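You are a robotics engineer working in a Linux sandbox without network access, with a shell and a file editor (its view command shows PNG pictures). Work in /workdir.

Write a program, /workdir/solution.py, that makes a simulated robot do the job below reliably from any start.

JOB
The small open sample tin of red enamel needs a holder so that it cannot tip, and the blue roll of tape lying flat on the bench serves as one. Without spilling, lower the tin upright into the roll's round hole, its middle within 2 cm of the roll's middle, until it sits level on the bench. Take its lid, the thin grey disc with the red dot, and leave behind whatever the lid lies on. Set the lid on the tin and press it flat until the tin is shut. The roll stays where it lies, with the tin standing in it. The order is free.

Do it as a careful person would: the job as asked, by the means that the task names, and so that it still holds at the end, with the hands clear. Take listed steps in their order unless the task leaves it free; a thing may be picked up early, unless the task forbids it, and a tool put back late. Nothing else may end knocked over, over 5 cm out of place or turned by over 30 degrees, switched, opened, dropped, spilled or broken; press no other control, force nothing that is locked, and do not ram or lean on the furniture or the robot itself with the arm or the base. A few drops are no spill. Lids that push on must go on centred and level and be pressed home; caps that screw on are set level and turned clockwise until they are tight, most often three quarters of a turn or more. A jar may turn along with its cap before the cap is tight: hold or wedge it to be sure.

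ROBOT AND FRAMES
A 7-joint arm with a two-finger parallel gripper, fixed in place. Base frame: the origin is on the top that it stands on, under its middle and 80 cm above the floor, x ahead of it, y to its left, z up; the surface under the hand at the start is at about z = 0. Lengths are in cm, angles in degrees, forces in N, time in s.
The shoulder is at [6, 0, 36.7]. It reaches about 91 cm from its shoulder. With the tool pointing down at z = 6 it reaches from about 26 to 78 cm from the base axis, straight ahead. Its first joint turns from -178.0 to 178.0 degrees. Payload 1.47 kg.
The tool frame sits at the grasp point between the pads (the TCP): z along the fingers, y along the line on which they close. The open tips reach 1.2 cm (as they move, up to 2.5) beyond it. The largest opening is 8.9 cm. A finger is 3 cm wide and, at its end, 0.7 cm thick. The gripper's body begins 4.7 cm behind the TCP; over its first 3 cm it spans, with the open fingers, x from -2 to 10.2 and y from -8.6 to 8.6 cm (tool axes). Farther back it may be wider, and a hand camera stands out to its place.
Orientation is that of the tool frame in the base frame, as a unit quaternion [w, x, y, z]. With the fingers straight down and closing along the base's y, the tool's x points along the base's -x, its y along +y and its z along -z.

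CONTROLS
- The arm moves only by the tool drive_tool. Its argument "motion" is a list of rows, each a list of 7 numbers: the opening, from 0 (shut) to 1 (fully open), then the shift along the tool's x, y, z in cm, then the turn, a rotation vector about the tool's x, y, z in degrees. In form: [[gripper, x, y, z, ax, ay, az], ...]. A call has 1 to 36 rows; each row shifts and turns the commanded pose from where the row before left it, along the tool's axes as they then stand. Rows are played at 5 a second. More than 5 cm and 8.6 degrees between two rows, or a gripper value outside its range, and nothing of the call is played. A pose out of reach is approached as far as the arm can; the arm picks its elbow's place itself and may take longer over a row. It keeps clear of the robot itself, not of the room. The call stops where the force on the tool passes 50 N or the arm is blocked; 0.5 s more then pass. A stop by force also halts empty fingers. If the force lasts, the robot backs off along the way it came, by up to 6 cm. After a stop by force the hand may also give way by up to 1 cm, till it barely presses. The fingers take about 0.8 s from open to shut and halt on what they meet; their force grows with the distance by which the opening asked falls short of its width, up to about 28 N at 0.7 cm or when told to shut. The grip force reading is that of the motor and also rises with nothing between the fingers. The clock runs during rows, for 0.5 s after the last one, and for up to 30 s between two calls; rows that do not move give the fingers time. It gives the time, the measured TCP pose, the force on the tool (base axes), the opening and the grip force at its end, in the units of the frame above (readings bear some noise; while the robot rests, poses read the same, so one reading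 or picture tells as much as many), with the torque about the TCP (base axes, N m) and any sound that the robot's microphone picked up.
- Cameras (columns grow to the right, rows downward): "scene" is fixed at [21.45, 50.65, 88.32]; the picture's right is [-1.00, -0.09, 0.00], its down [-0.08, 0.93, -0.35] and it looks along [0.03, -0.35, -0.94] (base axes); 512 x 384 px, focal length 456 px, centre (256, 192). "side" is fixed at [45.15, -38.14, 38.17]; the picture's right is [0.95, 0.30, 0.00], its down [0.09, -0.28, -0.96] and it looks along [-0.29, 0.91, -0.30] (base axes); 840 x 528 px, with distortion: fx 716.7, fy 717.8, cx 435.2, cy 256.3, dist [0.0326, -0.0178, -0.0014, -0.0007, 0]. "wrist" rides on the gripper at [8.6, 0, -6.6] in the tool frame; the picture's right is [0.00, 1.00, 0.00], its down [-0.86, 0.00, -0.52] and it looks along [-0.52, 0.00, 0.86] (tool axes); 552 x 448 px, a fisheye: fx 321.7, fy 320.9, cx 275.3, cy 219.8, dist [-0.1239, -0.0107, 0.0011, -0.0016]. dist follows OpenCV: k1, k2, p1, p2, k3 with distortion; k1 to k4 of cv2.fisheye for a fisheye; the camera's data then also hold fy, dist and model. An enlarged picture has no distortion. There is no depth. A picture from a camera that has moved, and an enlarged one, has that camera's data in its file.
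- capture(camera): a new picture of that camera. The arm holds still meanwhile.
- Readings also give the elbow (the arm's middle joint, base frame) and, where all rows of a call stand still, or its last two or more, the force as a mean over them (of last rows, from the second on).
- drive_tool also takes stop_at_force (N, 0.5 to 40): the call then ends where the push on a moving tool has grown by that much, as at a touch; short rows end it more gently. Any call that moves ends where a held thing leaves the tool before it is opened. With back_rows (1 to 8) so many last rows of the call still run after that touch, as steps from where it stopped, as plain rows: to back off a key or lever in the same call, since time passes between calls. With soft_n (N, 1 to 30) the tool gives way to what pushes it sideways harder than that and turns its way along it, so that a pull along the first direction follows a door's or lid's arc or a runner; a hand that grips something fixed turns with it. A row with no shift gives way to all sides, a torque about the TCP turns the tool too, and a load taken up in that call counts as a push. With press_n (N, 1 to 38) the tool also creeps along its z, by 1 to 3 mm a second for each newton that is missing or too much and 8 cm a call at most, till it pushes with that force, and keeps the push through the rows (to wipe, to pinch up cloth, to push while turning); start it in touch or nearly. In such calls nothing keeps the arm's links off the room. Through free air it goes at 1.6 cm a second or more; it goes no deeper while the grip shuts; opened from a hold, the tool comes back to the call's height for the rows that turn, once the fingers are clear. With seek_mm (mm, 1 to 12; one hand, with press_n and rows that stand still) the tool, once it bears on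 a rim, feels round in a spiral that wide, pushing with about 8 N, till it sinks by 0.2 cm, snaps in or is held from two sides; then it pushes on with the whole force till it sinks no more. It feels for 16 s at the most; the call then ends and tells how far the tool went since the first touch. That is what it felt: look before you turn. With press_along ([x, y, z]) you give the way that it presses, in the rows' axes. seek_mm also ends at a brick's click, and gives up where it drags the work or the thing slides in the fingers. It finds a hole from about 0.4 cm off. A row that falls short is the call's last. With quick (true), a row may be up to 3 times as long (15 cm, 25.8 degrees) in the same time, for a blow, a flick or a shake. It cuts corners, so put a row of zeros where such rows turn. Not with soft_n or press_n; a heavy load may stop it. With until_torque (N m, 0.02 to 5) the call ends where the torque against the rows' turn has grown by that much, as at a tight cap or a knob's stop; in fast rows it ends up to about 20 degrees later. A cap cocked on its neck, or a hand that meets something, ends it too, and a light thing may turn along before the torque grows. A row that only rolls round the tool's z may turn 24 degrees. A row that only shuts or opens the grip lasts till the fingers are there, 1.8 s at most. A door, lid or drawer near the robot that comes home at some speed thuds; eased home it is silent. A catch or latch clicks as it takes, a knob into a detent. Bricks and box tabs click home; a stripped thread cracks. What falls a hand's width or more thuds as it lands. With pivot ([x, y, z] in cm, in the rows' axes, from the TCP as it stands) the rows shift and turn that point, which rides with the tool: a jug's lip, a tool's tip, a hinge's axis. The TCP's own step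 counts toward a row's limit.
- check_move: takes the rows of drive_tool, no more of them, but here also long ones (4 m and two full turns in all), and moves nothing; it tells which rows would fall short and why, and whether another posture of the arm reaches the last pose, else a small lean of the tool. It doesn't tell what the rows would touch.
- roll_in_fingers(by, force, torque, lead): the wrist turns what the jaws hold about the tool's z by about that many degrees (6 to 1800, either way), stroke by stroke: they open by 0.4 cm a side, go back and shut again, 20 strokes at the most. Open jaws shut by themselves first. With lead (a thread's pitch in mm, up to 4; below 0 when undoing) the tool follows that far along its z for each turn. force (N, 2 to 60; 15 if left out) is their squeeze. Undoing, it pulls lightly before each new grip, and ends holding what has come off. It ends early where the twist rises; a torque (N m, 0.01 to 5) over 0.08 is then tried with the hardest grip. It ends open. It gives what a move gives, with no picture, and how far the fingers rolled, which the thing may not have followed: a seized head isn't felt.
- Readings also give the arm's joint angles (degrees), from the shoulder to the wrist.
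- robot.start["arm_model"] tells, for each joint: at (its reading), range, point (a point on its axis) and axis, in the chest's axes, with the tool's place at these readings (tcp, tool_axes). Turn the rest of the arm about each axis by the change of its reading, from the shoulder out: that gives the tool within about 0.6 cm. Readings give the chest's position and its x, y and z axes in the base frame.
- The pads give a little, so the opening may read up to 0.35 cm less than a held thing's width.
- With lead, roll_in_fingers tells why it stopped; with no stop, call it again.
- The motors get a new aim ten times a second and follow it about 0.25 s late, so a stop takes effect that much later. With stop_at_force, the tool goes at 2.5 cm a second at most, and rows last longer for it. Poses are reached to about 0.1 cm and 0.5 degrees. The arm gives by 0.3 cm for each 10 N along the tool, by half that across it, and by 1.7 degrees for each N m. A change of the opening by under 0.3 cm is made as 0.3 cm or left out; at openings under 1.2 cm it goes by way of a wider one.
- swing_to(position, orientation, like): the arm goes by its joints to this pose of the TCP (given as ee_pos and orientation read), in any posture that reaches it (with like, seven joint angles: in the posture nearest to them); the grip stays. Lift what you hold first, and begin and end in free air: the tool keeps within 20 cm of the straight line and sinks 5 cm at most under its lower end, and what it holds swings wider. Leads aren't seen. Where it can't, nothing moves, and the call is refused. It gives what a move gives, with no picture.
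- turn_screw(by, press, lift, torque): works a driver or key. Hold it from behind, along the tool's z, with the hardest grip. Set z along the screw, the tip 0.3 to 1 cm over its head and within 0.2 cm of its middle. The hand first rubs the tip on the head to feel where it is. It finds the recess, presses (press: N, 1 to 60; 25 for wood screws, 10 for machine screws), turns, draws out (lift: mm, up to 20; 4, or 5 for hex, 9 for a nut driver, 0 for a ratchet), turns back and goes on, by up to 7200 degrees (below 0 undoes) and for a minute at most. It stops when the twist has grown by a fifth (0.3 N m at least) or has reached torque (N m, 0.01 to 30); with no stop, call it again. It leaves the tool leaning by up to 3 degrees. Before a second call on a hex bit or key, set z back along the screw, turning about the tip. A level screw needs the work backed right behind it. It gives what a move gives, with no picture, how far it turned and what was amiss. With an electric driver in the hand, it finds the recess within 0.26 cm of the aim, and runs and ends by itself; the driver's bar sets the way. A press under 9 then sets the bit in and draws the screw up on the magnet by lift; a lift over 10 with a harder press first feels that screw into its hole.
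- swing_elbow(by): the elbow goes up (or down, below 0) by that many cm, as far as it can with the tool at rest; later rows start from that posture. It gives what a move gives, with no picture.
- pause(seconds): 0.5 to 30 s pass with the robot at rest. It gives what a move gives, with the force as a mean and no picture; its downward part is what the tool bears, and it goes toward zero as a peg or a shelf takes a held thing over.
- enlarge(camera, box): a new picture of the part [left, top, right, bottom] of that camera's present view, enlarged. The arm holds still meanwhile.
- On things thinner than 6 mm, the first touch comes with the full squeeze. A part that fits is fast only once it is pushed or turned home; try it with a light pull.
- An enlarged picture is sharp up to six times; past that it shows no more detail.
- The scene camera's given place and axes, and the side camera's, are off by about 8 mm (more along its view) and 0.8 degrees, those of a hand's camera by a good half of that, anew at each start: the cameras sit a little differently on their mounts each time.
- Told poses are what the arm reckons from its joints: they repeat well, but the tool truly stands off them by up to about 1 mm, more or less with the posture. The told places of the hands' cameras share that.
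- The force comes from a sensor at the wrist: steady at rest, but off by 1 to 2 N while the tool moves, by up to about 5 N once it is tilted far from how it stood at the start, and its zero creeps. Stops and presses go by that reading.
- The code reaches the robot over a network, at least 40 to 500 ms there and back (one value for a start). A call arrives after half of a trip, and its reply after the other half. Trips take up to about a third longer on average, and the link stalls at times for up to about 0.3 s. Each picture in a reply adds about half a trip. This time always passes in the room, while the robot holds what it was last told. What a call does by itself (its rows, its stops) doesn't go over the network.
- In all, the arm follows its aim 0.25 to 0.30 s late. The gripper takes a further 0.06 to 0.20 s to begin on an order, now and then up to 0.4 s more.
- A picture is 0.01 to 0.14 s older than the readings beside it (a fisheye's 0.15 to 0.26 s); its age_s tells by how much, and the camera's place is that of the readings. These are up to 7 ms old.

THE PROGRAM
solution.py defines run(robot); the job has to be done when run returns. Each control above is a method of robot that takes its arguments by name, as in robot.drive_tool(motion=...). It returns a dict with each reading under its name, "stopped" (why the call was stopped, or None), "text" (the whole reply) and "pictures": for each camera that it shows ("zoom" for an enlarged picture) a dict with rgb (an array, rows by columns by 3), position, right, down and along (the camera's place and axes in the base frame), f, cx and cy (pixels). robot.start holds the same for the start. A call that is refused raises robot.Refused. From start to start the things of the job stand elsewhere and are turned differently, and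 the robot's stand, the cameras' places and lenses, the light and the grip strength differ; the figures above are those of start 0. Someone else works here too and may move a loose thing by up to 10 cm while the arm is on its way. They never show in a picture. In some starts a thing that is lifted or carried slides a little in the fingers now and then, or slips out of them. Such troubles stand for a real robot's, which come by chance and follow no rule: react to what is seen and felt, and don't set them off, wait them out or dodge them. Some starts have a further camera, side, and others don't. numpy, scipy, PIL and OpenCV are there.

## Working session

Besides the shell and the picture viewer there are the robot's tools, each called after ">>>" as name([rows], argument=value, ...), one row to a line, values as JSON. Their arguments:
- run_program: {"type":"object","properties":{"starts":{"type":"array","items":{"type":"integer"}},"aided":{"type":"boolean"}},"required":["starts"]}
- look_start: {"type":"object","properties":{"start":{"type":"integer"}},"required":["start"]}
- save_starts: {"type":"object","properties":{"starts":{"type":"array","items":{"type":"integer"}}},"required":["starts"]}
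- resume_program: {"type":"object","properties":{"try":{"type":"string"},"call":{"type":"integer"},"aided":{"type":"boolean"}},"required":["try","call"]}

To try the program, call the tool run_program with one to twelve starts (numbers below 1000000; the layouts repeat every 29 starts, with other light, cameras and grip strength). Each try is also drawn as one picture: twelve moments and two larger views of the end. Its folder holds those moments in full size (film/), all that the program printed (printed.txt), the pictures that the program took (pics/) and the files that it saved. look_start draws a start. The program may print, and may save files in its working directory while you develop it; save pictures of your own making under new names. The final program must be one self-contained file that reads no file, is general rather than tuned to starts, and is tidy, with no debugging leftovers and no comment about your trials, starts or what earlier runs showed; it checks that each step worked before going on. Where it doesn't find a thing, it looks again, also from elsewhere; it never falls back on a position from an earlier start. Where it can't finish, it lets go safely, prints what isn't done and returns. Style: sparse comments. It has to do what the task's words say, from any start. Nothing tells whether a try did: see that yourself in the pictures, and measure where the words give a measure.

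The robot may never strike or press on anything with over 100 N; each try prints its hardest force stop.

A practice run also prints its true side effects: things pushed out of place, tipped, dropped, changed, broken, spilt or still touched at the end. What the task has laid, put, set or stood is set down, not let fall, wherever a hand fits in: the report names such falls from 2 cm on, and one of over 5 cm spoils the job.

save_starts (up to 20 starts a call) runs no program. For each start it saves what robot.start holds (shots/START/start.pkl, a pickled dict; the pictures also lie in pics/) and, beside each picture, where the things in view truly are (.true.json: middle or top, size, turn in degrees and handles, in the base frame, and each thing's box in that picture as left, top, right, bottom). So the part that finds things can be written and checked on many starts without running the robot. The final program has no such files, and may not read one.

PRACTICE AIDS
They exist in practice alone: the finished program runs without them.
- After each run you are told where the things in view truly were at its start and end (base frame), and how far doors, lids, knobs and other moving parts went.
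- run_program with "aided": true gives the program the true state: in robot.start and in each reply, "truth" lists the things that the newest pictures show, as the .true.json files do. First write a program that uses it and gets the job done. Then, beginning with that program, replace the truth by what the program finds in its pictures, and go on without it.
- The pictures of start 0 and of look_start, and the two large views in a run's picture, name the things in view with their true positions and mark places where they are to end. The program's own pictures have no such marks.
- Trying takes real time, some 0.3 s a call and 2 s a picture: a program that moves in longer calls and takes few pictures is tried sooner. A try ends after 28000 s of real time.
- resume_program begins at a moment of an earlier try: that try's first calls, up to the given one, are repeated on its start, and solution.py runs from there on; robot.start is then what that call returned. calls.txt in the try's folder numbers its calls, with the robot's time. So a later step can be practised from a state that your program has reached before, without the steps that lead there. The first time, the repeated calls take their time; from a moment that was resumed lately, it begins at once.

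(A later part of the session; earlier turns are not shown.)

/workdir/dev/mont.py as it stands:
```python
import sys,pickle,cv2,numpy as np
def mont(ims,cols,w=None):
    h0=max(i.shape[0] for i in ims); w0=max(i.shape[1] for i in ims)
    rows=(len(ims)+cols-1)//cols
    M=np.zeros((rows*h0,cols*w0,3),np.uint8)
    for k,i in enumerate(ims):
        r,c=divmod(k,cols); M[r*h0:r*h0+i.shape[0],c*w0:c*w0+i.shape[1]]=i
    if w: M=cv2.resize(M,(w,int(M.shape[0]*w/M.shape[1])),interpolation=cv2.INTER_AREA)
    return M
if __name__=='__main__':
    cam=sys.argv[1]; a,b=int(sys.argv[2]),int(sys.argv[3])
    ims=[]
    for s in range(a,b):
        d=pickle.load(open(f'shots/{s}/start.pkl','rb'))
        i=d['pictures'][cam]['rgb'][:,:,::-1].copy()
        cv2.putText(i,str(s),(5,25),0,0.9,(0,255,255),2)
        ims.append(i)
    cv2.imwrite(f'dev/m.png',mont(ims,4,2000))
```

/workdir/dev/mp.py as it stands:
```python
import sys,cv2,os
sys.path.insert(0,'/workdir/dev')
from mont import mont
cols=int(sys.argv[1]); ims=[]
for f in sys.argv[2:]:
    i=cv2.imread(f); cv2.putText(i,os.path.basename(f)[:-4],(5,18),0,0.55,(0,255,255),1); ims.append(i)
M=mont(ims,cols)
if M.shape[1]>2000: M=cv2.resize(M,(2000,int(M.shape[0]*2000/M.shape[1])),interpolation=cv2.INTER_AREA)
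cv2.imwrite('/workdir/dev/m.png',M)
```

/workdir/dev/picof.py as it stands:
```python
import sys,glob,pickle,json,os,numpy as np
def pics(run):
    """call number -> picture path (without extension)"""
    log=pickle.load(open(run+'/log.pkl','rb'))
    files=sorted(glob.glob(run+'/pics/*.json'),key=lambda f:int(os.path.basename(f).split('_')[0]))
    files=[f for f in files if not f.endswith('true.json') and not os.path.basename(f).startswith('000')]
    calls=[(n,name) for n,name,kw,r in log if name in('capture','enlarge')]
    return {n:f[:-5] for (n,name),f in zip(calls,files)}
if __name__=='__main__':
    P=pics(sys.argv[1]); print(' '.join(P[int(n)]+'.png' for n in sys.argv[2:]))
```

>>> run_program(starts=[145,146,147,148,149,150,151,152,153,155,156,167], aided=true)

```text
start 145: the program ran to its end; ended at 162 s after 113 calls; force stops 0; side effects: none; picture: runs/018_start145/film.png
truly, at the start (base frame, cm): small enamel tin middle [38.7, 17.7, 3.6], turned 118.0 degrees; paint bench middle [28.3, -14.1, -40.0], turned 135.0 degrees; lid middle [22.6, 48.1, 6.4], turned 135.0 degrees; dial middle [22.6, 48.1, 4.8], turned to 0.0 degrees (shut 0.0, open 355.0); kitchen timer middle [22.6, 48.1, 1.7], turned 135.0 degrees; masking tape middle [42.6, 35.8, 1.3], turned 135.0 degrees
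truly, at the end (base frame, cm): small enamel tin middle [42.6, 35.9, 3.6], turned 118.0 degrees; paint bench middle [28.3, -14.1, -40.0], turned 135.0 degrees; lid middle [42.6, 35.9, 7.3], turned 91.0 degrees; masking tape middle [42.6, 35.8, 1.3], turned 135.0 degrees; dial middle [22.6, 48.1, 4.8], turned to 0.0 degrees (shut 0.0, open 355.0); kitchen timer middle [22.6, 48.1, 1.7], turned 135.0 degrees
truly, parts that move: dial turns from 0 (shut) to 355 (open) degrees: 0 at the start, 0 to 0 on the way, 0 at the end
INJECT lid loose at support 0.0 7.2 lies ([22.6, 48.0, 6.4], 0) tin ([38.7, 17.7, 3.6], 0) roll ([42.6, 35.8, 1.3], 0)
Beginning the step again: the lid slipped out of the fingers.
Done: the tin is shut and stands in the roll.

start 146: the program ran to its end; ended at 1578 s after 1048 calls; force stops 0; side effects: none; picture: runs/018_start146/film.png
truly, at the start (base frame, cm): small enamel tin middle [31.8, 30.7, 3.6], turned 33.0 degrees; paint bench middle [28.3, -14.1, -40.0], turned 135.0 degrees; masking tape middle [50.7, 34.0, 1.3], turned 135.0 degrees; lid middle [22.6, 48.1, 6.4], turned 135.0 degrees; dial middle [22.6, 48.1, 4.8], turned to 0.0 degrees (shut 0.0, open 355.0); kitchen timer middle [22.6, 48.1, 1.7], turned 135.0 degrees
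truly, at the end (base frame, cm): small enamel tin middle [31.8, 30.7, 3.6], turned 33.0 degrees; paint bench middle [28.3, -14.1, -40.0], turned 135.0 degrees; masking tape middle [50.7, 34.0, 1.3], turned 135.0 degrees; lid middle [34.4, 42.4, 0.2], turned -104.0 degrees; dial middle [22.6, 48.1, 4.8], turned to 0.0 degrees (shut 0.0, open 355.0); spray cup middle [34.5, -12.3, 6.0], turned 135.0 degrees; kitchen timer middle [22.6, 48.1, 1.7], turned 135.0 degrees
truly, parts that move: dial turns from 0 (shut) to 355 (open) degrees: 0 at the start, 0 to 0 on the way, 0 at the end
INJECT lid loose at support 2.5 10.7 lies ([34.4, 42.4, 0.2], 180) tin ([31.8, 30.7, 3.6], 0) roll ([50.7, 34.0, 1.3], 0)
Beginning the step again: the lid slipped out of the fingers.
Beginning the step again: the lid could not be measured.
Beginning the step again: the lid could not be measured.
Beginning the step again: the lid could not be measured.
Beginning the step again: the lid could not be measured.
Beginning the step again: the lid could not be measured.
Giving up: the lid could not be measured.
Not done: the lid was not heard to snap shut.
Not done: the tin was not seen standing in the roll.

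start 147: the program ran to its end; ended at 294 s after 166 calls; force stops 1, the hardest at 50 N; side effects: none; picture: runs/018_start147/film.png
truly, at the start (base frame, cm): small enamel tin middle [67.7, 12.6, 3.6], turned 42.0 degrees; paint bench middle [28.3, -14.1, -40.0], turned 135.0 degrees; spray cup middle [34.5, -12.3, 6.0], turned 135.0 degrees; masking tape middle [37.2, 24.7, 1.3], turned 135.0 degrees; water bottle cap middle [47.6, -22.2, 0.6], turned 135.0 degrees
truly, at the end (base frame, cm): small enamel tin middle [67.7, 12.6, 3.6], turned 42.0 degrees; paint bench middle [28.3, -14.1, -40.0], turned 135.0 degrees; masking tape middle [40.2, 25.2, 1.3], turned 134.0 degrees; lid middle [40.1, 25.3, 0.2], turned 87.0 degrees; dial middle [22.6, 48.1, 4.8], turned to 0.0 degrees (shut 0.0, open 355.0); kitchen timer middle [22.6, 48.1, 1.7], turned 135.0 degrees; spray cup middle [34.5, -12.3, 6.0], turned 135.0 degrees
truly, parts that move: dial turns from 0 (shut) to 355 (open) degrees: 0 at the start, 0 to 0 on the way, 0 at the end
INJECT lid loose at roll 0.5 10.7 lies ([37.0, 25.0, 0.2], 0) tin ([67.7, 12.6, 3.6], 0) roll ([37.2, 24.8, 1.3], 0)
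Beginning the step again: the lid slipped out of the fingers.
   # 49 move<settle<take_lid 87.5 stopped in row 3: the force on the tool passed its limit at 50 N (the  {'stops so far': '1, the hardest at 50 N'}
Beginning the step again: a move fell short.
   # 50 jaws<let_go<let_go_safely 88.9  {'stops so far': '1, the hardest at 50 N'}
   # 51 jaws<let_go<let_go_safely 91.2  {'stops so far': '1, the hardest at 50 N'}
Beginning the step again: the fingers met something beside the lid.
Beginning the step again: a move fell short.
Beginning the step again: the fingers met something beside the lid.
Beginning the step again: the fingers met something beside the lid.
Beginning the step again: the fingers met something beside the lid.
Beginning the step again: the fingers met something beside the lid.
Beginning the step again: a move fell short.
Giving up: the fingers met something beside the lid.
Not done: the lid was not heard to snap shut.
Not done: the tin was not seen standing in the roll.

start 148: the program ran to its end; ended at 316 s after 223 calls; force stops 0; side effects: none; picture: runs/018_start148/film.png
truly, at the start (base frame, cm): small enamel tin middle [62.9, 13.3, 3.6], turned -143.0 degrees; paint bench middle [28.3, -14.1, -40.0], turned 135.0 degrees; spray cup middle [34.5, -12.3, 6.0], turned 135.0 degrees; water bottle cap middle [47.6, -22.2, 0.6], turned 135.0 degrees; masking tape middle [43.5, 22.4, 1.3], turned 135.0 degrees
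truly, at the end (base frame, cm): small enamel tin middle [43.4, 22.5, 3.6], turned -148.0 degrees; paint bench middle [28.3, -14.1, -40.0], turned 135.0 degrees; lid middle [43.4, 22.5, 7.3], turned 129.0 degrees; masking tape middle [43.4, 22.6, 1.3], turned 135.0 degrees; dial middle [22.6, 48.1, 4.8], turned to 0.0 degrees (shut 0.0, open 355.0); spray cup middle [34.5, -12.3, 6.0], turned 135.0 degrees; kitchen timer middle [22.6, 48.1, 1.7], turned 135.0 degrees
truly, parts that move: dial turns from 0 (shut) to 355 (open) degrees: 0 at the start, 0 to 0 on the way, 0 at the end
INJECT lid loose at roll 4.0 10.7 lies ([40.3, 24.9, 2.7], 0) tin ([62.9, 13.3, 3.6], 0) roll ([43.5, 22.4, 1.3], 0)
Beginning the step again: the lid slipped out of the fingers.
   # 50 jaws<grip<take_lid 77.6 stopped in row 4: the held thing left the tool; the commanded pose is  {}
Beginning the step again: the lid was not gripped.
   # 67 jaws<grip<take_lid 104.8 stopped in row 4: the held thing left the tool; the commanded pose is  {}
Beginning the step again: the lid was not gripped.
Beginning the step again: the lid slipped out of the fingers.
Beginning the step again: the tin has slid to the fingertips.
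Beginning the step again: the tin slipped out of the fingers.
Done: the tin is shut and stands in the roll.

start 149: the program ran to its end; ended at 1004 s after 706 calls; force stops 0; side effects: none; picture: runs/018_start149/film.png
truly, at the start (base frame, cm): small enamel tin middle [42.6, 25.3, 3.6], turned -96.0 degrees; paint bench middle [28.3, -14.1, -40.0], turned 135.0 degrees; spray cup middle [34.5, -12.3, 6.0], turned 135.0 degrees; masking tape middle [25.9, 32.3, 1.3], turned 135.0 degrees; water bottle cap middle [47.6, -22.2, 0.6], turned 135.0 degrees
truly, at the end (base frame, cm): small enamel tin middle [42.6, 25.3, 3.6], turned -96.0 degrees; paint bench middle [28.3, -14.1, -40.0], turned 135.0 degrees; masking tape middle [25.9, 32.3, 1.3], turned 135.0 degrees; lid middle [36.1, 31.5, 0.2], turned 4.0 degrees; dial middle [22.6, 48.1, 4.8], turned to 0.2 degrees (shut 0.0, open 355.0); kitchen timer middle [22.6, 48.1, 1.7], turned 135.0 degrees; bare batten middle [-10.2, 46.4, 0.9], turned -137.0 degrees
truly, parts that move: dial turns from 0 (shut) to 355 (open) degrees: 0 at the start, 0 to 0.2 on the way, 0.2 at the end
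INJECT lid loose at tin 5.0 10.7 lies ([36.1, 31.5, 0.2], 180) tin ([42.6, 25.3, 3.6], 0) roll ([25.9, 32.3, 1.3], 0)
Beginning the step again: the lid slipped out of the fingers.
Beginning the step again: the lid could not be measured.
Beginning the step again: the lid could not be measured.
Beginning the step again: the lid could not be measured.
Beginning the step again: the lid could not be measured.
Beginning the step again: the lid could not be measured.
Giving up: the lid could not be measured.
Not done: the lid was not heard to snap shut.
Not done: the tin was not seen standing in the roll.

start 150: the program ran to its end; ended at 246 s after 148 calls; force stops 0; side effects: none; picture: runs/018_start150/film.png
truly, at the start (base frame, cm): small enamel tin middle [47.4, 32.2, 3.6], turned 166.0 degrees; paint bench middle [28.3, -21.2, -40.0], turned 135.0 degrees; lid middle [22.6, 41.0, 6.4], turned 135.0 degrees; dial middle [22.6, 41.0, 4.8], turned to 0.0 degrees (shut 0.0, open 355.0); kitchen timer middle [22.6, 41.0, 1.7], turned 135.0 degrees; masking tape middle [31.9, 24.3, 1.3], turned 135.0 degrees
truly, at the end (base frame, cm): small enamel tin middle [31.9, 24.1, 3.6], turned 166.0 degrees; paint bench middle [28.3, -21.2, -40.0], turned 135.0 degrees; lid middle [31.9, 24.1, 7.3], turned 95.0 degrees; masking tape middle [31.9, 24.3, 1.3], turned 135.0 degrees; dial middle [22.6, 41.0, 4.8], turned to 0.0 degrees (shut 0.0, open 355.0); kitchen timer middle [22.6, 41.0, 1.7], turned 135.0 degrees; spray cup middle [34.5, -19.4, 6.0], turned 135.0 degrees
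truly, parts that move: dial turns from 0 (shut) to 355 (open) degrees: 0 at the start, 0 to 0 on the way, 0 at the end
INJECT lid loose at tin 2.5 9.3 lies ([45.2, 32.9, 7.3], 0) tin ([47.4, 32.2, 3.6], 0) roll ([31.9, 24.3, 1.3], 0)
Beginning the step again: the lid slipped out of the fingers.
Beginning the step again: the lid was not gripped.
Beginning the step again: the lid was not gripped.
Done: the tin is shut and stands in the roll.

start 151: the program ran to its end; ended at 216 s after 136 calls; force stops 0; side effects: none; picture: runs/018_start151/film.png
truly, at the start (base frame, cm): small enamel tin middle [69.1, 12.7, 3.6], turned 30.0 degrees; paint bench middle [28.3, -14.1, -40.0], turned 135.0 degrees; spray cup middle [34.5, -12.3, 6.0], turned 135.0 degrees; water bottle cap middle [47.6, -22.2, 0.6], turned 135.0 degrees; paint can key middle [45.0, -35.7, 0.3], turned 174.0 degrees; stir stick middle [38.8, -40.8, 0.2], turned 125.0 degrees; dust sheet middle [19.4, -23.0, 0.0], its own corners [[91.6, -38.5, 0.0], [3.9, 49.1, 0.0], [-52.7, -7.4, 0.0], [35.0, -95.1, 0.0]], 100% lying open
truly, at the end (base frame, cm): small enamel tin middle [69.1, 12.7, 3.6], turned 30.0 degrees; paint bench middle [28.3, -14.1, -40.0], turned 135.0 degrees; lid middle [68.7, 14.3, 7.3], turned 84.0 degrees; water bottle cap middle [47.6, -22.2, 0.6], turned 135.0 degrees; spray cup middle [34.5, -12.3, 6.0], turned 135.0 degrees
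truly, parts that move: dial turns from 0 (shut) to 355 (open) degrees: 0 at the start, 0 to 0 on the way, 0 at the end
INJECT lid loose at tin 0.8 9.3 lies ([68.5, 13.3, 7.3], 0) tin ([69.1, 12.7, 3.6], 0) roll ([31.6, 40.5, 1.3], 0)
Beginning the step again: the lid slipped out of the fingers.
Beginning the step again: the lid was not gripped.
Beginning the step again: the lid was not gripped.
Beginning the step again: the lid was not gripped.
Beginning the step again: the lid was not gripped.
Beginning the step again: the lid was not gripped.
Giving up: the lid was not gripped.
Not done: the lid was not heard to snap shut.
Not done: the tin was not seen standing in the roll.

start 152: the program ran to its end; ended at 209 s after 133 calls; force stops 0; side effects: none; picture: runs/018_start152/film.png
truly, at the start (base frame, cm): small enamel tin middle [64.2, -24.0, 3.6], turned -101.0 degrees; paint bench middle [35.0, 15.0, -40.0], turned 0.0 degrees; spray cup middle [31.9, 9.3, 6.0], turned 0.0 degrees
truly, at the end (base frame, cm): small enamel tin middle [64.2, -24.0, 3.6], turned -101.0 degrees; paint bench middle [35.0, 15.0, -40.0], turned 0.0 degrees; primer can bail middle [24.8, 50.1, 11.7], turned to 127.0 degrees (shut 127.0, open 0.0); primer can middle [27.3, 45.3, 9.4], turned 0.0 degrees; dust sheet middle [35.0, 27.5, 0.0], its own corners [[-27.0, -12.5, 0.0], [97.0, -12.5, 0.0], [97.0, 67.5, 0.0], [-27.0, 67.5, 0.0]], 100% lying open; spray cup middle [31.9, 9.3, 6.0], turned 0.0 degrees; primer can lid middle [54.7, 51.5, 0.5], turned 25.0 degrees; stir stick middle [8.7, 26.4, 0.2], turned -10.0 degrees
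truly, parts that move: dial turns from 0 (shut) to 355 (open) degrees: 0 at the start, 0 to 0 on the way, 0 at the end; primer can bail turns from 127 (shut) to 0 (open) degrees: 127 at the start, 127 to 127 on the way, 127 at the end
INJECT lid loose at tin 5.0 10.7 lies ([75.2, -22.0, 0.2], 180) tin ([64.2, -24.0, 3.6], 0) roll ([81.6, -14.2, 1.3], 0)
Beginning the step again: the lid slipped out of the fingers.
Giving up: the lid was not found.
Not done: the lid was not heard to snap shut.
Not done: the tin was not seen standing in the roll.

start 153: the program ran to its end; ended at 518 s after 277 calls; force stops 0; side effects: none; picture: runs/018_start153/film.png
truly, at the start (base frame, cm): small enamel tin middle [71.3, 12.3, 3.6], turned -158.0 degrees; paint bench middle [28.3, -14.1, -40.0], turned 135.0 degrees; spray cup middle [34.5, -12.3, 6.0], turned 135.0 degrees; water bottle cap middle [47.6, -22.2, 0.6], turned 135.0 degrees; paint can key middle [45.0, -35.7, 0.3], turned 174.0 degrees; dust sheet middle [19.4, -23.0, 0.0], its own corners [[91.6, -38.5, 0.0], [3.9, 49.1, 0.0], [-52.7, -7.4, 0.0], [35.0, -95.1, 0.0]], 100% lying open; stir stick middle [38.8, -40.8, 0.2], turned 125.0 degrees
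truly, at the end (base frame, cm): small enamel tin middle [71.3, 12.3, 3.6], turned -158.0 degrees; paint bench middle [28.3, -14.1, -40.0], turned 135.0 degrees; lid middle [37.7, 29.3, 1.5], turned 86.0 degrees; masking tape middle [44.2, 24.8, 1.3], turned 135.0 degrees; dial middle [22.6, 48.1, 4.8], turned to 0.0 degrees (shut 0.0, open 355.0); kitchen timer middle [22.6, 48.1, 1.7], turned 135.0 degrees; spray cup middle [34.5, -12.3, 6.0], turned 135.0 degrees
truly, parts that move: dial turns from 0 (shut) to 355 (open) degrees: 0 at the start, 0 to 0 on the way, 0 at the end
   # 32 seat_lid 60.1  {'heard': 'thud'}
INJECT lid loose at roll 7.5 10.7 lies ([37.9, 29.3, 1.6], 27) tin ([71.3, 12.3, 3.6], 0) roll ([44.0, 24.9, 1.3], 0)
Beginning the step again: the lid slipped out of the fingers.
   # 58 move<take_lid 94.0 stopped in row 4: the held thing left the tool; the commanded pose is  {}
Beginning the step again: the lid slipped out of the fingers.
   # 89 move<move<level<set_down<seat_lid 145.2  {'out of reach, approached as far as the arm can': 'row 4 (row 4: the arm is stretched; short by 0.9
Beginning the step again: a move fell short.
Beginning the step again: a move fell short.
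Beginning the step again: a move fell short.
Beginning the step again: a move fell short.
Beginning the step again: a move fell short.
Giving up: a move fell short.
Not done: the lid was not heard to snap shut.
Not done: the tin was not seen standing in the roll.

start 155: the program ran to its end; ended at 173 s after 120 calls; force stops 0; side effects: none; picture: runs/018_start155/film.png
truly, at the start (base frame, cm): small enamel tin middle [59.8, 10.3, 3.6], turned 77.0 degrees; paint bench middle [31.8, -17.7, -40.0], turned 135.0 degrees; lid middle [26.2, 44.5, 6.4], turned 135.0 degrees; dial middle [26.2, 44.5, 4.8], turned to 0.0 degrees (shut 0.0, open 355.0); kitchen timer middle [26.2, 44.5, 1.7], turned 135.0 degrees; masking tape middle [41.8, 17.2, 1.3], turned 135.0 degrees; bare batten middle [-5.9, 43.6, 0.9], turned -137.0 degrees
truly, at the end (base frame, cm): small enamel tin middle [41.8, 17.1, 3.6], turned 82.0 degrees; paint bench middle [31.8, -17.7, -40.0], turned 135.0 degrees; lid middle [41.8, 17.1, 7.3], turned 86.0 degrees; masking tape middle [41.8, 17.2, 1.3], turned 135.0 degrees; dial middle [26.2, 44.5, 4.8], turned to 0.0 degrees (shut 0.0, open 355.0); spray cup middle [38.0, -15.9, 6.0], turned 135.0 degrees; kitchen timer middle [26.2, 44.5, 1.7], turned 135.0 degrees
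truly, parts that move: dial turns from 0 (shut) to 355 (open) degrees: 0 at the start, 0 to 0 on the way, 0 at the end
INJECT lid loose at tin 0.3 8.3 lies ([59.3, 10.5, 7.3], 0) tin ([59.8, 10.3, 3.6], 0) roll ([41.8, 17.2, 1.3], 0)
Beginning the step again: the lid slipped out of the fingers.
Done: the tin is shut and stands in the roll.

start 156: the program ran to its end; ended at 306 s after 176 calls; force stops 0; side effects: none; picture: runs/018_start156/film.png
truly, at the start (base frame, cm): small enamel tin middle [51.7, 19.6, 3.6], turned 61.0 degrees; paint bench middle [28.3, -14.1, -40.0], turned 135.0 degrees; masking tape middle [38.1, 33.2, 1.3], turned 135.0 degrees; spray cup middle [34.5, -12.3, 6.0], turned 135.0 degrees; water bottle cap middle [47.6, -22.2, 0.6], turned 135.0 degrees
truly, at the end (base frame, cm): small enamel tin middle [51.7, 19.6, 3.6], turned 61.0 degrees; paint bench middle [28.3, -14.1, -40.0], turned 135.0 degrees; lid middle [45.2, 26.4, 0.2], turned 84.0 degrees; masking tape middle [38.1, 33.2, 1.3], turned 135.0 degrees; dial middle [22.6, 48.1, 4.8], turned to 0.0 degrees (shut 0.0, open 355.0); kitchen timer middle [22.6, 48.1, 1.7], turned 135.0 degrees; spray cup middle [34.5, -12.3, 6.0], turned 135.0 degrees
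truly, parts that move: dial turns from 0 (shut) to 355 (open) degrees: 0 at the start, 0 to 0 on the way, 0 at the end
INJECT lid loose at tin 8.0 10.7 lies ([45.5, 26.6, 0.2], 0) tin ([51.7, 19.6, 3.6], 0) roll ([38.1, 33.2, 1.3], 0)
Beginning the step again: the lid slipped out of the fingers.
Beginning the step again: the lid is not seen in the fingers.
Beginning the step again: the lid is not seen in the fingers.
Beginning the step again: the lid is not seen in the fingers.
Beginning the step again: the lid is not seen in the fingers.
Beginning the step again: the lid is not seen in the fingers.
Giving up: the lid is not seen in the fingers.
Not done: the lid was not heard to snap shut.
Not done: the tin was not seen standing in the roll.

start 167: the program ran to its end; ended at 1405 s after 1000 calls; force stops 0; side effects: none; picture: runs/018_start167/film.png
truly, at the start (base frame, cm): small enamel tin middle [59.4, -28.1, 3.6], turned -20.0 degrees; paint bench middle [35.0, 15.0, -40.0], turned 0.0 degrees; spray cup middle [31.9, 9.3, 6.0], turned 0.0 degrees; dust sheet middle [35.0, 27.5, 0.0], its own corners [[-27.0, -12.5, 0.0], [97.0, -12.5, 0.0], [97.0, 67.5, 0.0], [-27.0, 67.5, 0.0]], 100% lying open; water bottle cap middle [15.6, 7.0, 0.6], turned 0.0 degrees; masking tape middle [72.2, -15.8, 1.3], turned 0.0 degrees
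truly, at the end (base frame, cm): small enamel tin middle [59.4, -28.1, 3.6], turned -20.0 degrees; paint bench middle [35.0, 15.0, -40.0], turned 0.0 degrees; lid middle [79.4, -25.2, 3.4], turned -58.0 degrees; dial middle [83.0, -25.0, 4.8], turned to 0.0 degrees (shut 0.0, open 355.0); kitchen timer middle [83.0, -25.0, 1.7], turned 0.0 degrees; masking tape middle [72.2, -15.8, 1.3], turned 0.0 degrees; bare batten middle [105.0, -0.9, 0.9], turned 88.0 degrees
truly, parts that move: dial turns from 0 (shut) to 355 (open) degrees: 0 at the start, 0 to 0 on the way, 0 at the end
INJECT lid loose at support 6.0 10.7 lies ([79.4, -25.2, 3.4], 81) tin ([59.4, -28.1, 3.6], 0) roll ([72.2, -15.8, 1.3], 0)
Beginning the step again: the lid slipped out of the fingers.
Beginning the step again: the lid could not be measured.
Beginning the step again: the lid could not be measured.
Beginning the step again: the lid could not be measured.
Beginning the step again: the lid could not be measured.
Beginning the step again: the lid could not be measured.
Giving up: the lid could not be measured.
Not done: the lid was not heard to snap shut.
Not done: the tin was not seen standing in the roll.
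```

```bash
cd /workdir && awk '/^3[0-9] /{p=1} /^66 /{p=0} p' runs/018_start156/trace.txt | cut -c1-150; echo; awk '/^3[4-9] /{p=1} /^62 /{p=0} p' runs/018_start151/trace.txt | cut -c1-150
```

```text
30 move<rise<hold_at<seat_lid 57.2 [22.63, 48.03, 12.4] F [0.1, 0.1, -0.2] w 7.1 17.3   | [-0.02, 0.01, -0.01] [46.2, 28.3, 25.1, 119.2, -19.8, 36.5, 
      TRUE lid ([22.6, 48.0, 10.9], 0)
31 move<hold_at<seat_lid 62.5 [45.99, 25.13, 12.39] F [0.1, 0.2, 0.1] w 7.1 18.6   | [-0.03, 0.02, 0.0] [20.7, 20.9, 11.1, 128.2, -7.1, 31.4, 13.8]
      TRUE lid ([46.0, 25.2, 10.9], 0)
32 seat_lid 64.8 [45.99, 25.13, 12.39] F [0.1, 0.2, 0.3] w 7.37 0.1   | [-0.03, 0.02, 0.0] [20.7, 20.9, 11.1, 128.2, -7.1, 31.4, 13.8]
      TRUE lid ([45.5, 26.6, 0.2], 0)
33 seat_lid capture {'camera': 'wrist'}
34 seat_lid capture {'camera': 'scene'}
35 seat_lid 67.7 [45.99, 25.13, 12.39] F [0.0, 0.1, 0.3] w 6.63 0.0   | [-0.02, 0.01, 0.0] [20.7, 20.9, 11.1, 128.2, -7.1, 31.4, 13.8]
36 jaws<let_go<let_go_safely 69.4 [45.99, 25.13, 12.39] F [0.1, 0.1, 0.2] w 8.03 0.0   | [-0.02, 0.02, 0.0] [20.7, 20.9, 11.1, 128.2, -7.1, 31.4, 13.8
37 jaws<let_go<let_go_safely 70.9 [45.99, 25.13, 12.39] F [0.0, 0.1, 0.2] w 8.85 0.0   | [-0.01, 0.0, 0.0] [20.7, 20.9, 11.1, 128.2, -7.1, 31.4, 13.8]
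38 move<rise<let_go_safely 72.4 [46.04, 25.21, 13.0] F [-0.4, -0.2, -0.1] w 8.85 0.0   | [0.04, -0.06, 0.0] [20.6, 20.1, 11.3, 128.0, -6.8, 32.3, 13.6
39 move<rise<travel<study<take_lid 74.1 [45.96, 25.2, 18.46] F [-0.1, 0.3, 0.1] w 8.85 0.0   | [-0.04, -0.02, -0.01] [19.6, 12.9, 12.7, 127.0, -4.0, 4
40 move<travel<study<take_lid 75.7 [42.55, 22.98, 18.48] F [0.1, 0.1, -0.2] w 8.85 0.1   | [-0.01, 0.01, 0.0] [18.1, 6.4, 14.1, 135.6, -2.4, 38.5, 1.9
41 capture<follow<study<take_lid capture {'camera': 'wrist'}
   >> follow lid True 
42 enlarge<measure<study<take_lid enlarge {'camera': 'wrist', 'box': [204, 45, 316, 157]}
   >> measure lid C([45.41 26.51  0.38] n[ 0.004 -0.011] 180) 
43 move<travel<take_lid 80.6 [45.36, 26.51, 10.53] F [0.1, 0.0, 0.1] w 8.85 0.1   | [0.01, 0.01, 0.0] [31.2, 23.6, 2.6, 127.6, -2.0, 28.7, 76.4]
44 enlarge<measure<look_closer<take_lid enlarge {'camera': 'wrist', 'box': [229, 144, 337, 252]}
   >> measure lid C([45.39 26.5   0.33] n[ 0.01  -0.009] 180) 
   >> look_closer ([45.395 26.502  0.328] [0. 0. 1.]) 
45 jaws<take_lid 82.6 [45.37, 26.5, 10.54] F [0.0, -0.1, 0.2] w 8.35 0.0   | [0.0, 0.0, 0.01] [31.2, 23.6, 2.6, 127.6, -2.0, 28.7, 76.4]
46 move<settle<take_lid 86.1 [45.37, 26.49, 3.35] F [0.0, 0.1, 0.1] w 8.35 0.0   | [-0.02, 0.0, 0.01] [32.0, 34.9, 1.6, 125.6, -2.6, 19.4, 76.8]
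47 jaws<take_lid 87.5 [45.37, 26.48, 3.35] F [0.0, 0.2, 0.2] w 7.57 0.1   | [-0.03, 0.0, 0.01] [32.0, 34.9, 1.6, 125.6, -2.6, 19.4, 76.8]
48 move<take_lid 91.5 [45.34, 26.45, 1.72] F [0.1, -0.4, 0.5] w 7.57 0.1 stopped in row 16: the force on the tool changed b  | [0.08, 0.0, 0.0] [32.2,
49 move<take_lid 92.9 [45.34, 26.44, 1.91] F [-0.3, -0.3, 0.0] w 7.57 0.1   | [0.05, -0.05, 0.0] [32.2, 37.3, 1.4, 124.9, -2.6, 17.7, 76.8]
50 jaws<take_lid 94.2 [45.35, 26.44, 1.91] F [-0.3, -0.2, 0.2] w 7.57 0.1   | [0.03, -0.04, 0.0] [32.2, 37.3, 1.4, 124.9, -2.6, 17.7, 76.8]
51 jaws<grip<take_lid 95.5 [45.35, 26.44, 1.91] F [-0.4, -0.3, 0.0] w 7.57 0.1   | [0.04, -0.06, 0.0] [32.2, 37.3, 1.4, 124.9, -2.6, 17.7, 76.8]
52 jaws<grip<take_lid 97.6 [45.35, 26.44, 1.93] F [-0.5, -0.3, 0.4] w 6.98 18.2   | [0.03, -0.05, 0.0] [32.2, 37.3, 1.4, 124.9, -2.6, 17.7, 76.8]
      TRUE lid ([45.4, 26.5, 0.2], 0)
53 enlarge<measure<in_hand<grip<take_lid enlarge {'camera': 'wrist', 'box': [198, 223, 374, 399]}
   >> measure lid None 
54 enlarge<measure<in_hand<grip<take_lid enlarge {'camera': 'wrist', 'box': [209, 191, 360, 342]}
   >> measure lid None 
55 enlarge<measure<in_hand<let_go_safely enlarge {'camera': 'wrist', 'box': [198, 223, 374, 399]}
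   >> measure lid None 
56 enlarge<measure<in_hand<let_go_safely enlarge {'camera': 'wrist', 'box': [209, 191, 360, 342]}
   >> measure lid None 
   >> in_hand None [-0.006 -0.073  1.602]
57 move<let_go_safely 101.1 [45.35, 26.45, 1.93] F [-0.4, -0.2, 0.3] w 6.98 17.6 stopped in row 2: the force on the tool changed by  | [0.04, -0.06, 0
58 jaws<let_go<let_go_safely 102.8 [45.35, 26.45, 1.93] F [-0.2, -0.2, -0.2] w 8.0 0.1   | [0.04, -0.04, 0.0] [32.2, 37.3, 1.4, 124.9, -2.6, 17.7, 76.
59 jaws<let_go<let_go_safely 104.3 [45.35, 26.45, 1.93] F [-0.3, -0.2, -0.3] w 8.89 0.0   | [0.03, -0.04, 0.0] [32.2, 37.3, 1.4, 124.9, -2.6, 17.7, 76
60 move<rise<let_go_safely 107.3 [45.36, 26.46, 13.0] F [-0.2, 0.1, 0.0] w 8.89 0.1   | [-0.02, -0.03, 0.0] [31.7, 19.9, 2.2, 127.8, -1.3, 32.2, 75.8]
61 move<rise<travel<study<take_lid 109.0 [45.35, 26.51, 16.95] F [0.3, -0.3, 0.0] w 8.89 0.1   | [0.05, 0.04, 0.0] [31.6, 14.7, 2.4, 127.1, -0.9, 38.1
62 move<travel<study<take_lid 113.0 [42.06, 24.28, 16.97] F [0.1, -0.1, 0.0] w 8.89 0.1   | [0.02, 0.01, 0.0] [22.4, 8.7, 11.4, 135.7, -2.9, 35.7, 2.4
63 capture<follow<study<take_lid capture {'camera': 'wrist'}
   >> follow lid True 
64 enlarge<measure<study<take_lid enlarge {'camera': 'wrist', 'box': [220, 50, 342, 172]}
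   >> measure lid C([45.3  26.42  0.38] n[ 0.01  -0.004] 180) 
65 move<travel<take_lid 118.1 [45.26, 26.4, 10.51] F [0.1, 0.0, 0.1] w 8.89 0.0   | [0.0, 0.01, 0.0] [35.4, 23.4, -1.4, 127.8, 1.1, 28.9, 79.5]

34 seat_lid capture {'camera': 'scene'}
35 seat_lid 68.4 [68.44, 13.27, 11.06] F [0.0, -0.3, -0.1] w 6.64 0.0   | [0.06, 0.0, -0.02] [0.2, 49.4, 15.8, 82.5, -15.7, 50.3, 9.2]
36 jaws<let_go<let_go_safely 70.0 [68.44, 13.27, 11.06] F [-0.1, -0.2, -0.1] w 8.04 0.0   | [0.04, -0.01, -0.01] [0.2, 49.4, 15.8, 82.5, -15.7, 50.3, 
37 jaws<let_go<let_go_safely 71.6 [68.43, 13.28, 11.06] F [-0.1, -0.2, -0.1] w 8.84 0.0   | [0.05, -0.01, -0.02] [0.2, 49.4, 15.8, 82.5, -15.7, 50.3, 
38 move<rise<let_go_safely 73.2 [68.4, 13.24, 13.08] F [-0.2, -0.2, 0.0] w 8.84 0.0   | [0.05, -0.03, 0.0] [0.0, 47.3, 16.2, 82.6, -15.1, 52.3, 8.9]
39 move<rise<travel<study<take_lid 75.0 [68.43, 13.25, 18.52] F [0.2, -0.5, 0.0] w 8.84 0.0   | [0.08, 0.04, 0.0] [-0.4, 42.6, 17.1, 81.3, -13.6, 58.2
40 move<travel<study<take_lid 76.6 [64.44, 12.43, 18.46] F [0.3, -0.2, -0.1] w 8.84 0.0   | [0.05, 0.05, 0.0] [-2.7, 34.7, 17.8, 94.7, -12.8, 52.7, 7.
41 capture<follow<study<take_lid capture {'camera': 'wrist'}
   >> follow lid True 
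42 enlarge<measure<study<take_lid enlarge {'camera': 'wrist', 'box': [230, 81, 331, 181]}
   >> measure lid C([68.5  13.09  7.48] n[ 0.01  -0.009] 180) 
43 move<travel<take_lid 79.9 [68.46, 13.03, 11.42] F [0.0, -0.2, -0.4] w 8.84 0.1   | [0.03, 0.0, 0.01] [0.5, 48.9, 15.2, 82.6, -15.0, 50.6, 8.1]
44 enlarge<measure<look_closer<take_lid enlarge {'camera': 'wrist', 'box': [209, 190, 343, 325]}
   >> measure lid C([68.53 13.1   7.38] n[ 0.014 -0.007] 180) 
   >> look_closer ([68.486 13.091  7.325] [0. 0. 1.]) 
45 jaws<take_lid 81.7 [68.45, 13.03, 11.43] F [0.0, -0.3, -0.1] w 8.36 0.0   | [0.05, 0.0, 0.01] [0.5, 48.9, 15.1, 82.6, -14.9, 50.6, 8.5]
46 move<settle<take_lid 83.3 [68.46, 13.01, 10.43] F [0.0, -0.4, 0.0] w 8.36 0.1   | [0.06, -0.01, 0.0] [0.7, 49.9, 14.8, 82.6, -15.1, 49.5, 8.6]
47 move<settle<take_lid 84.7 [68.4, 13.1, 10.3] F [-0.1, -0.3, 0.1] w 8.36 0.1   | [0.06, -0.04, 0.0] [0.8, 50.0, 14.8, 82.7, -15.1, 49.4, 8.7]
48 move<settle<take_lid 86.1 [68.51, 13.13, 10.33] F [0.1, -0.3, 0.2] w 8.36 0.0   | [0.07, 0.01, -0.01] [0.8, 50.2, 14.8, 82.3, -15.1, 49.6, 8.7]
49 move<take_lid 88.1 [68.51, 13.15, 9.05] F [0.2, -0.4, 0.1] w 8.36 0.2   | [0.06, 0.03, -0.01] [1.1, 51.6, 14.4, 82.0, -15.3, 48.4, 8.8]
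50 jaws<take_lid 89.5 [68.5, 13.14, 9.04] F [0.2, -0.4, 0.1] w 7.56 0.1   | [0.08, 0.02, -0.01] [1.1, 51.6, 14.4, 82.0, -15.3, 48.4, 8.8]
51 jaws<grip<take_lid 90.7 [68.5, 13.14, 9.04] F [0.2, -0.5, 0.1] w 7.56 0.0   | [0.08, 0.04, -0.01] [1.1, 51.6, 14.4, 82.0, -15.3, 48.4, 8.8]
52 jaws<grip<take_lid 97.1 [68.63, 13.15, 9.31] F [0.0, -0.5, 3.0] w 6.72 2.2   | [0.14, 0.01, -0.03] [0.9, 51.4, 14.6, 82.0, -15.2, 48.5, 8.7]
      TRUE lid ([68.5, 13.4, 7.4], 2)
53 jaws<let_go<let_go_safely 98.9 [68.51, 13.11, 9.05] F [0.0, -0.6, 0.0] w 8.04 0.0   | [0.1, 0.0, 0.01] [0.9, 51.4, 14.5, 82.4, -15.2, 48.0, 8.7]
      TRUE lid ([68.5, 13.7, 7.3], 0)
54 jaws<let_go<let_go_safely 100.5 [68.51, 13.11, 9.05] F [-0.1, -0.6, -0.1] w 8.88 0.0   | [0.1, -0.01, 0.0] [0.9, 51.4, 14.5, 82.4, -15.2, 48.0, 8.7
55 move<rise<let_go_safely 102.1 [68.48, 13.12, 13.02] F [0.2, -0.3, -0.1] w 8.88 0.1   | [0.06, 0.03, 0.0] [0.5, 47.2, 15.3, 82.8, -14.2, 51.8, 8.2]
56 move<rise<travel<study<take_lid 103.7 [68.46, 13.14, 18.39] F [0.2, -0.4, 0.1] w 8.88 0.0   | [0.08, 0.02, 0.0] [0.1, 42.4, 16.1, 81.7, -12.7, 57.6
57 move<travel<study<take_lid 105.2 [64.5, 12.18, 18.38] F [0.2, -0.4, -0.2] w 8.88 0.1   | [0.08, 0.02, -0.01] [-3.7, 34.8, 18.7, 94.9, -13.3, 52.4, 
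58 capture<follow<study<take_lid capture {'camera': 'wrist'}
   >> follow lid True 
59 enlarge<measure<study<take_lid enlarge {'camera': 'wrist', 'box': [219, 80, 320, 180]}
   >> measure lid C([68.52 13.51  7.47] n[ 0.01  -0.009] 180) 
60 move<travel<take_lid 108.5 [68.46, 13.5, 11.39] F [0.4, -0.6, -0.3] w 8.88 0.0   | [0.1, 0.06, 0.0] [0.2, 49.2, 16.1, 82.4, -15.7, 50.6, 8.8]
61 enlarge<measure<look_closer<take_lid enlarge {'camera': 'wrist', 'box': [210, 190, 345, 325]}
   >> measure lid C([68.54 13.48  7.37] n[ 0.013 -0.006] 180) 
   >> look_closer ([68.512 13.483  7.329] [0. 0. 1.]) 
```

```bash
cd /workdir && python3 dev/mp.py 3 $(python3 dev/picof.py runs/018_start156 44 53 54) $(python3 dev/picof.py runs/018_start151 42 44 61)
```

```text
(no output)
```

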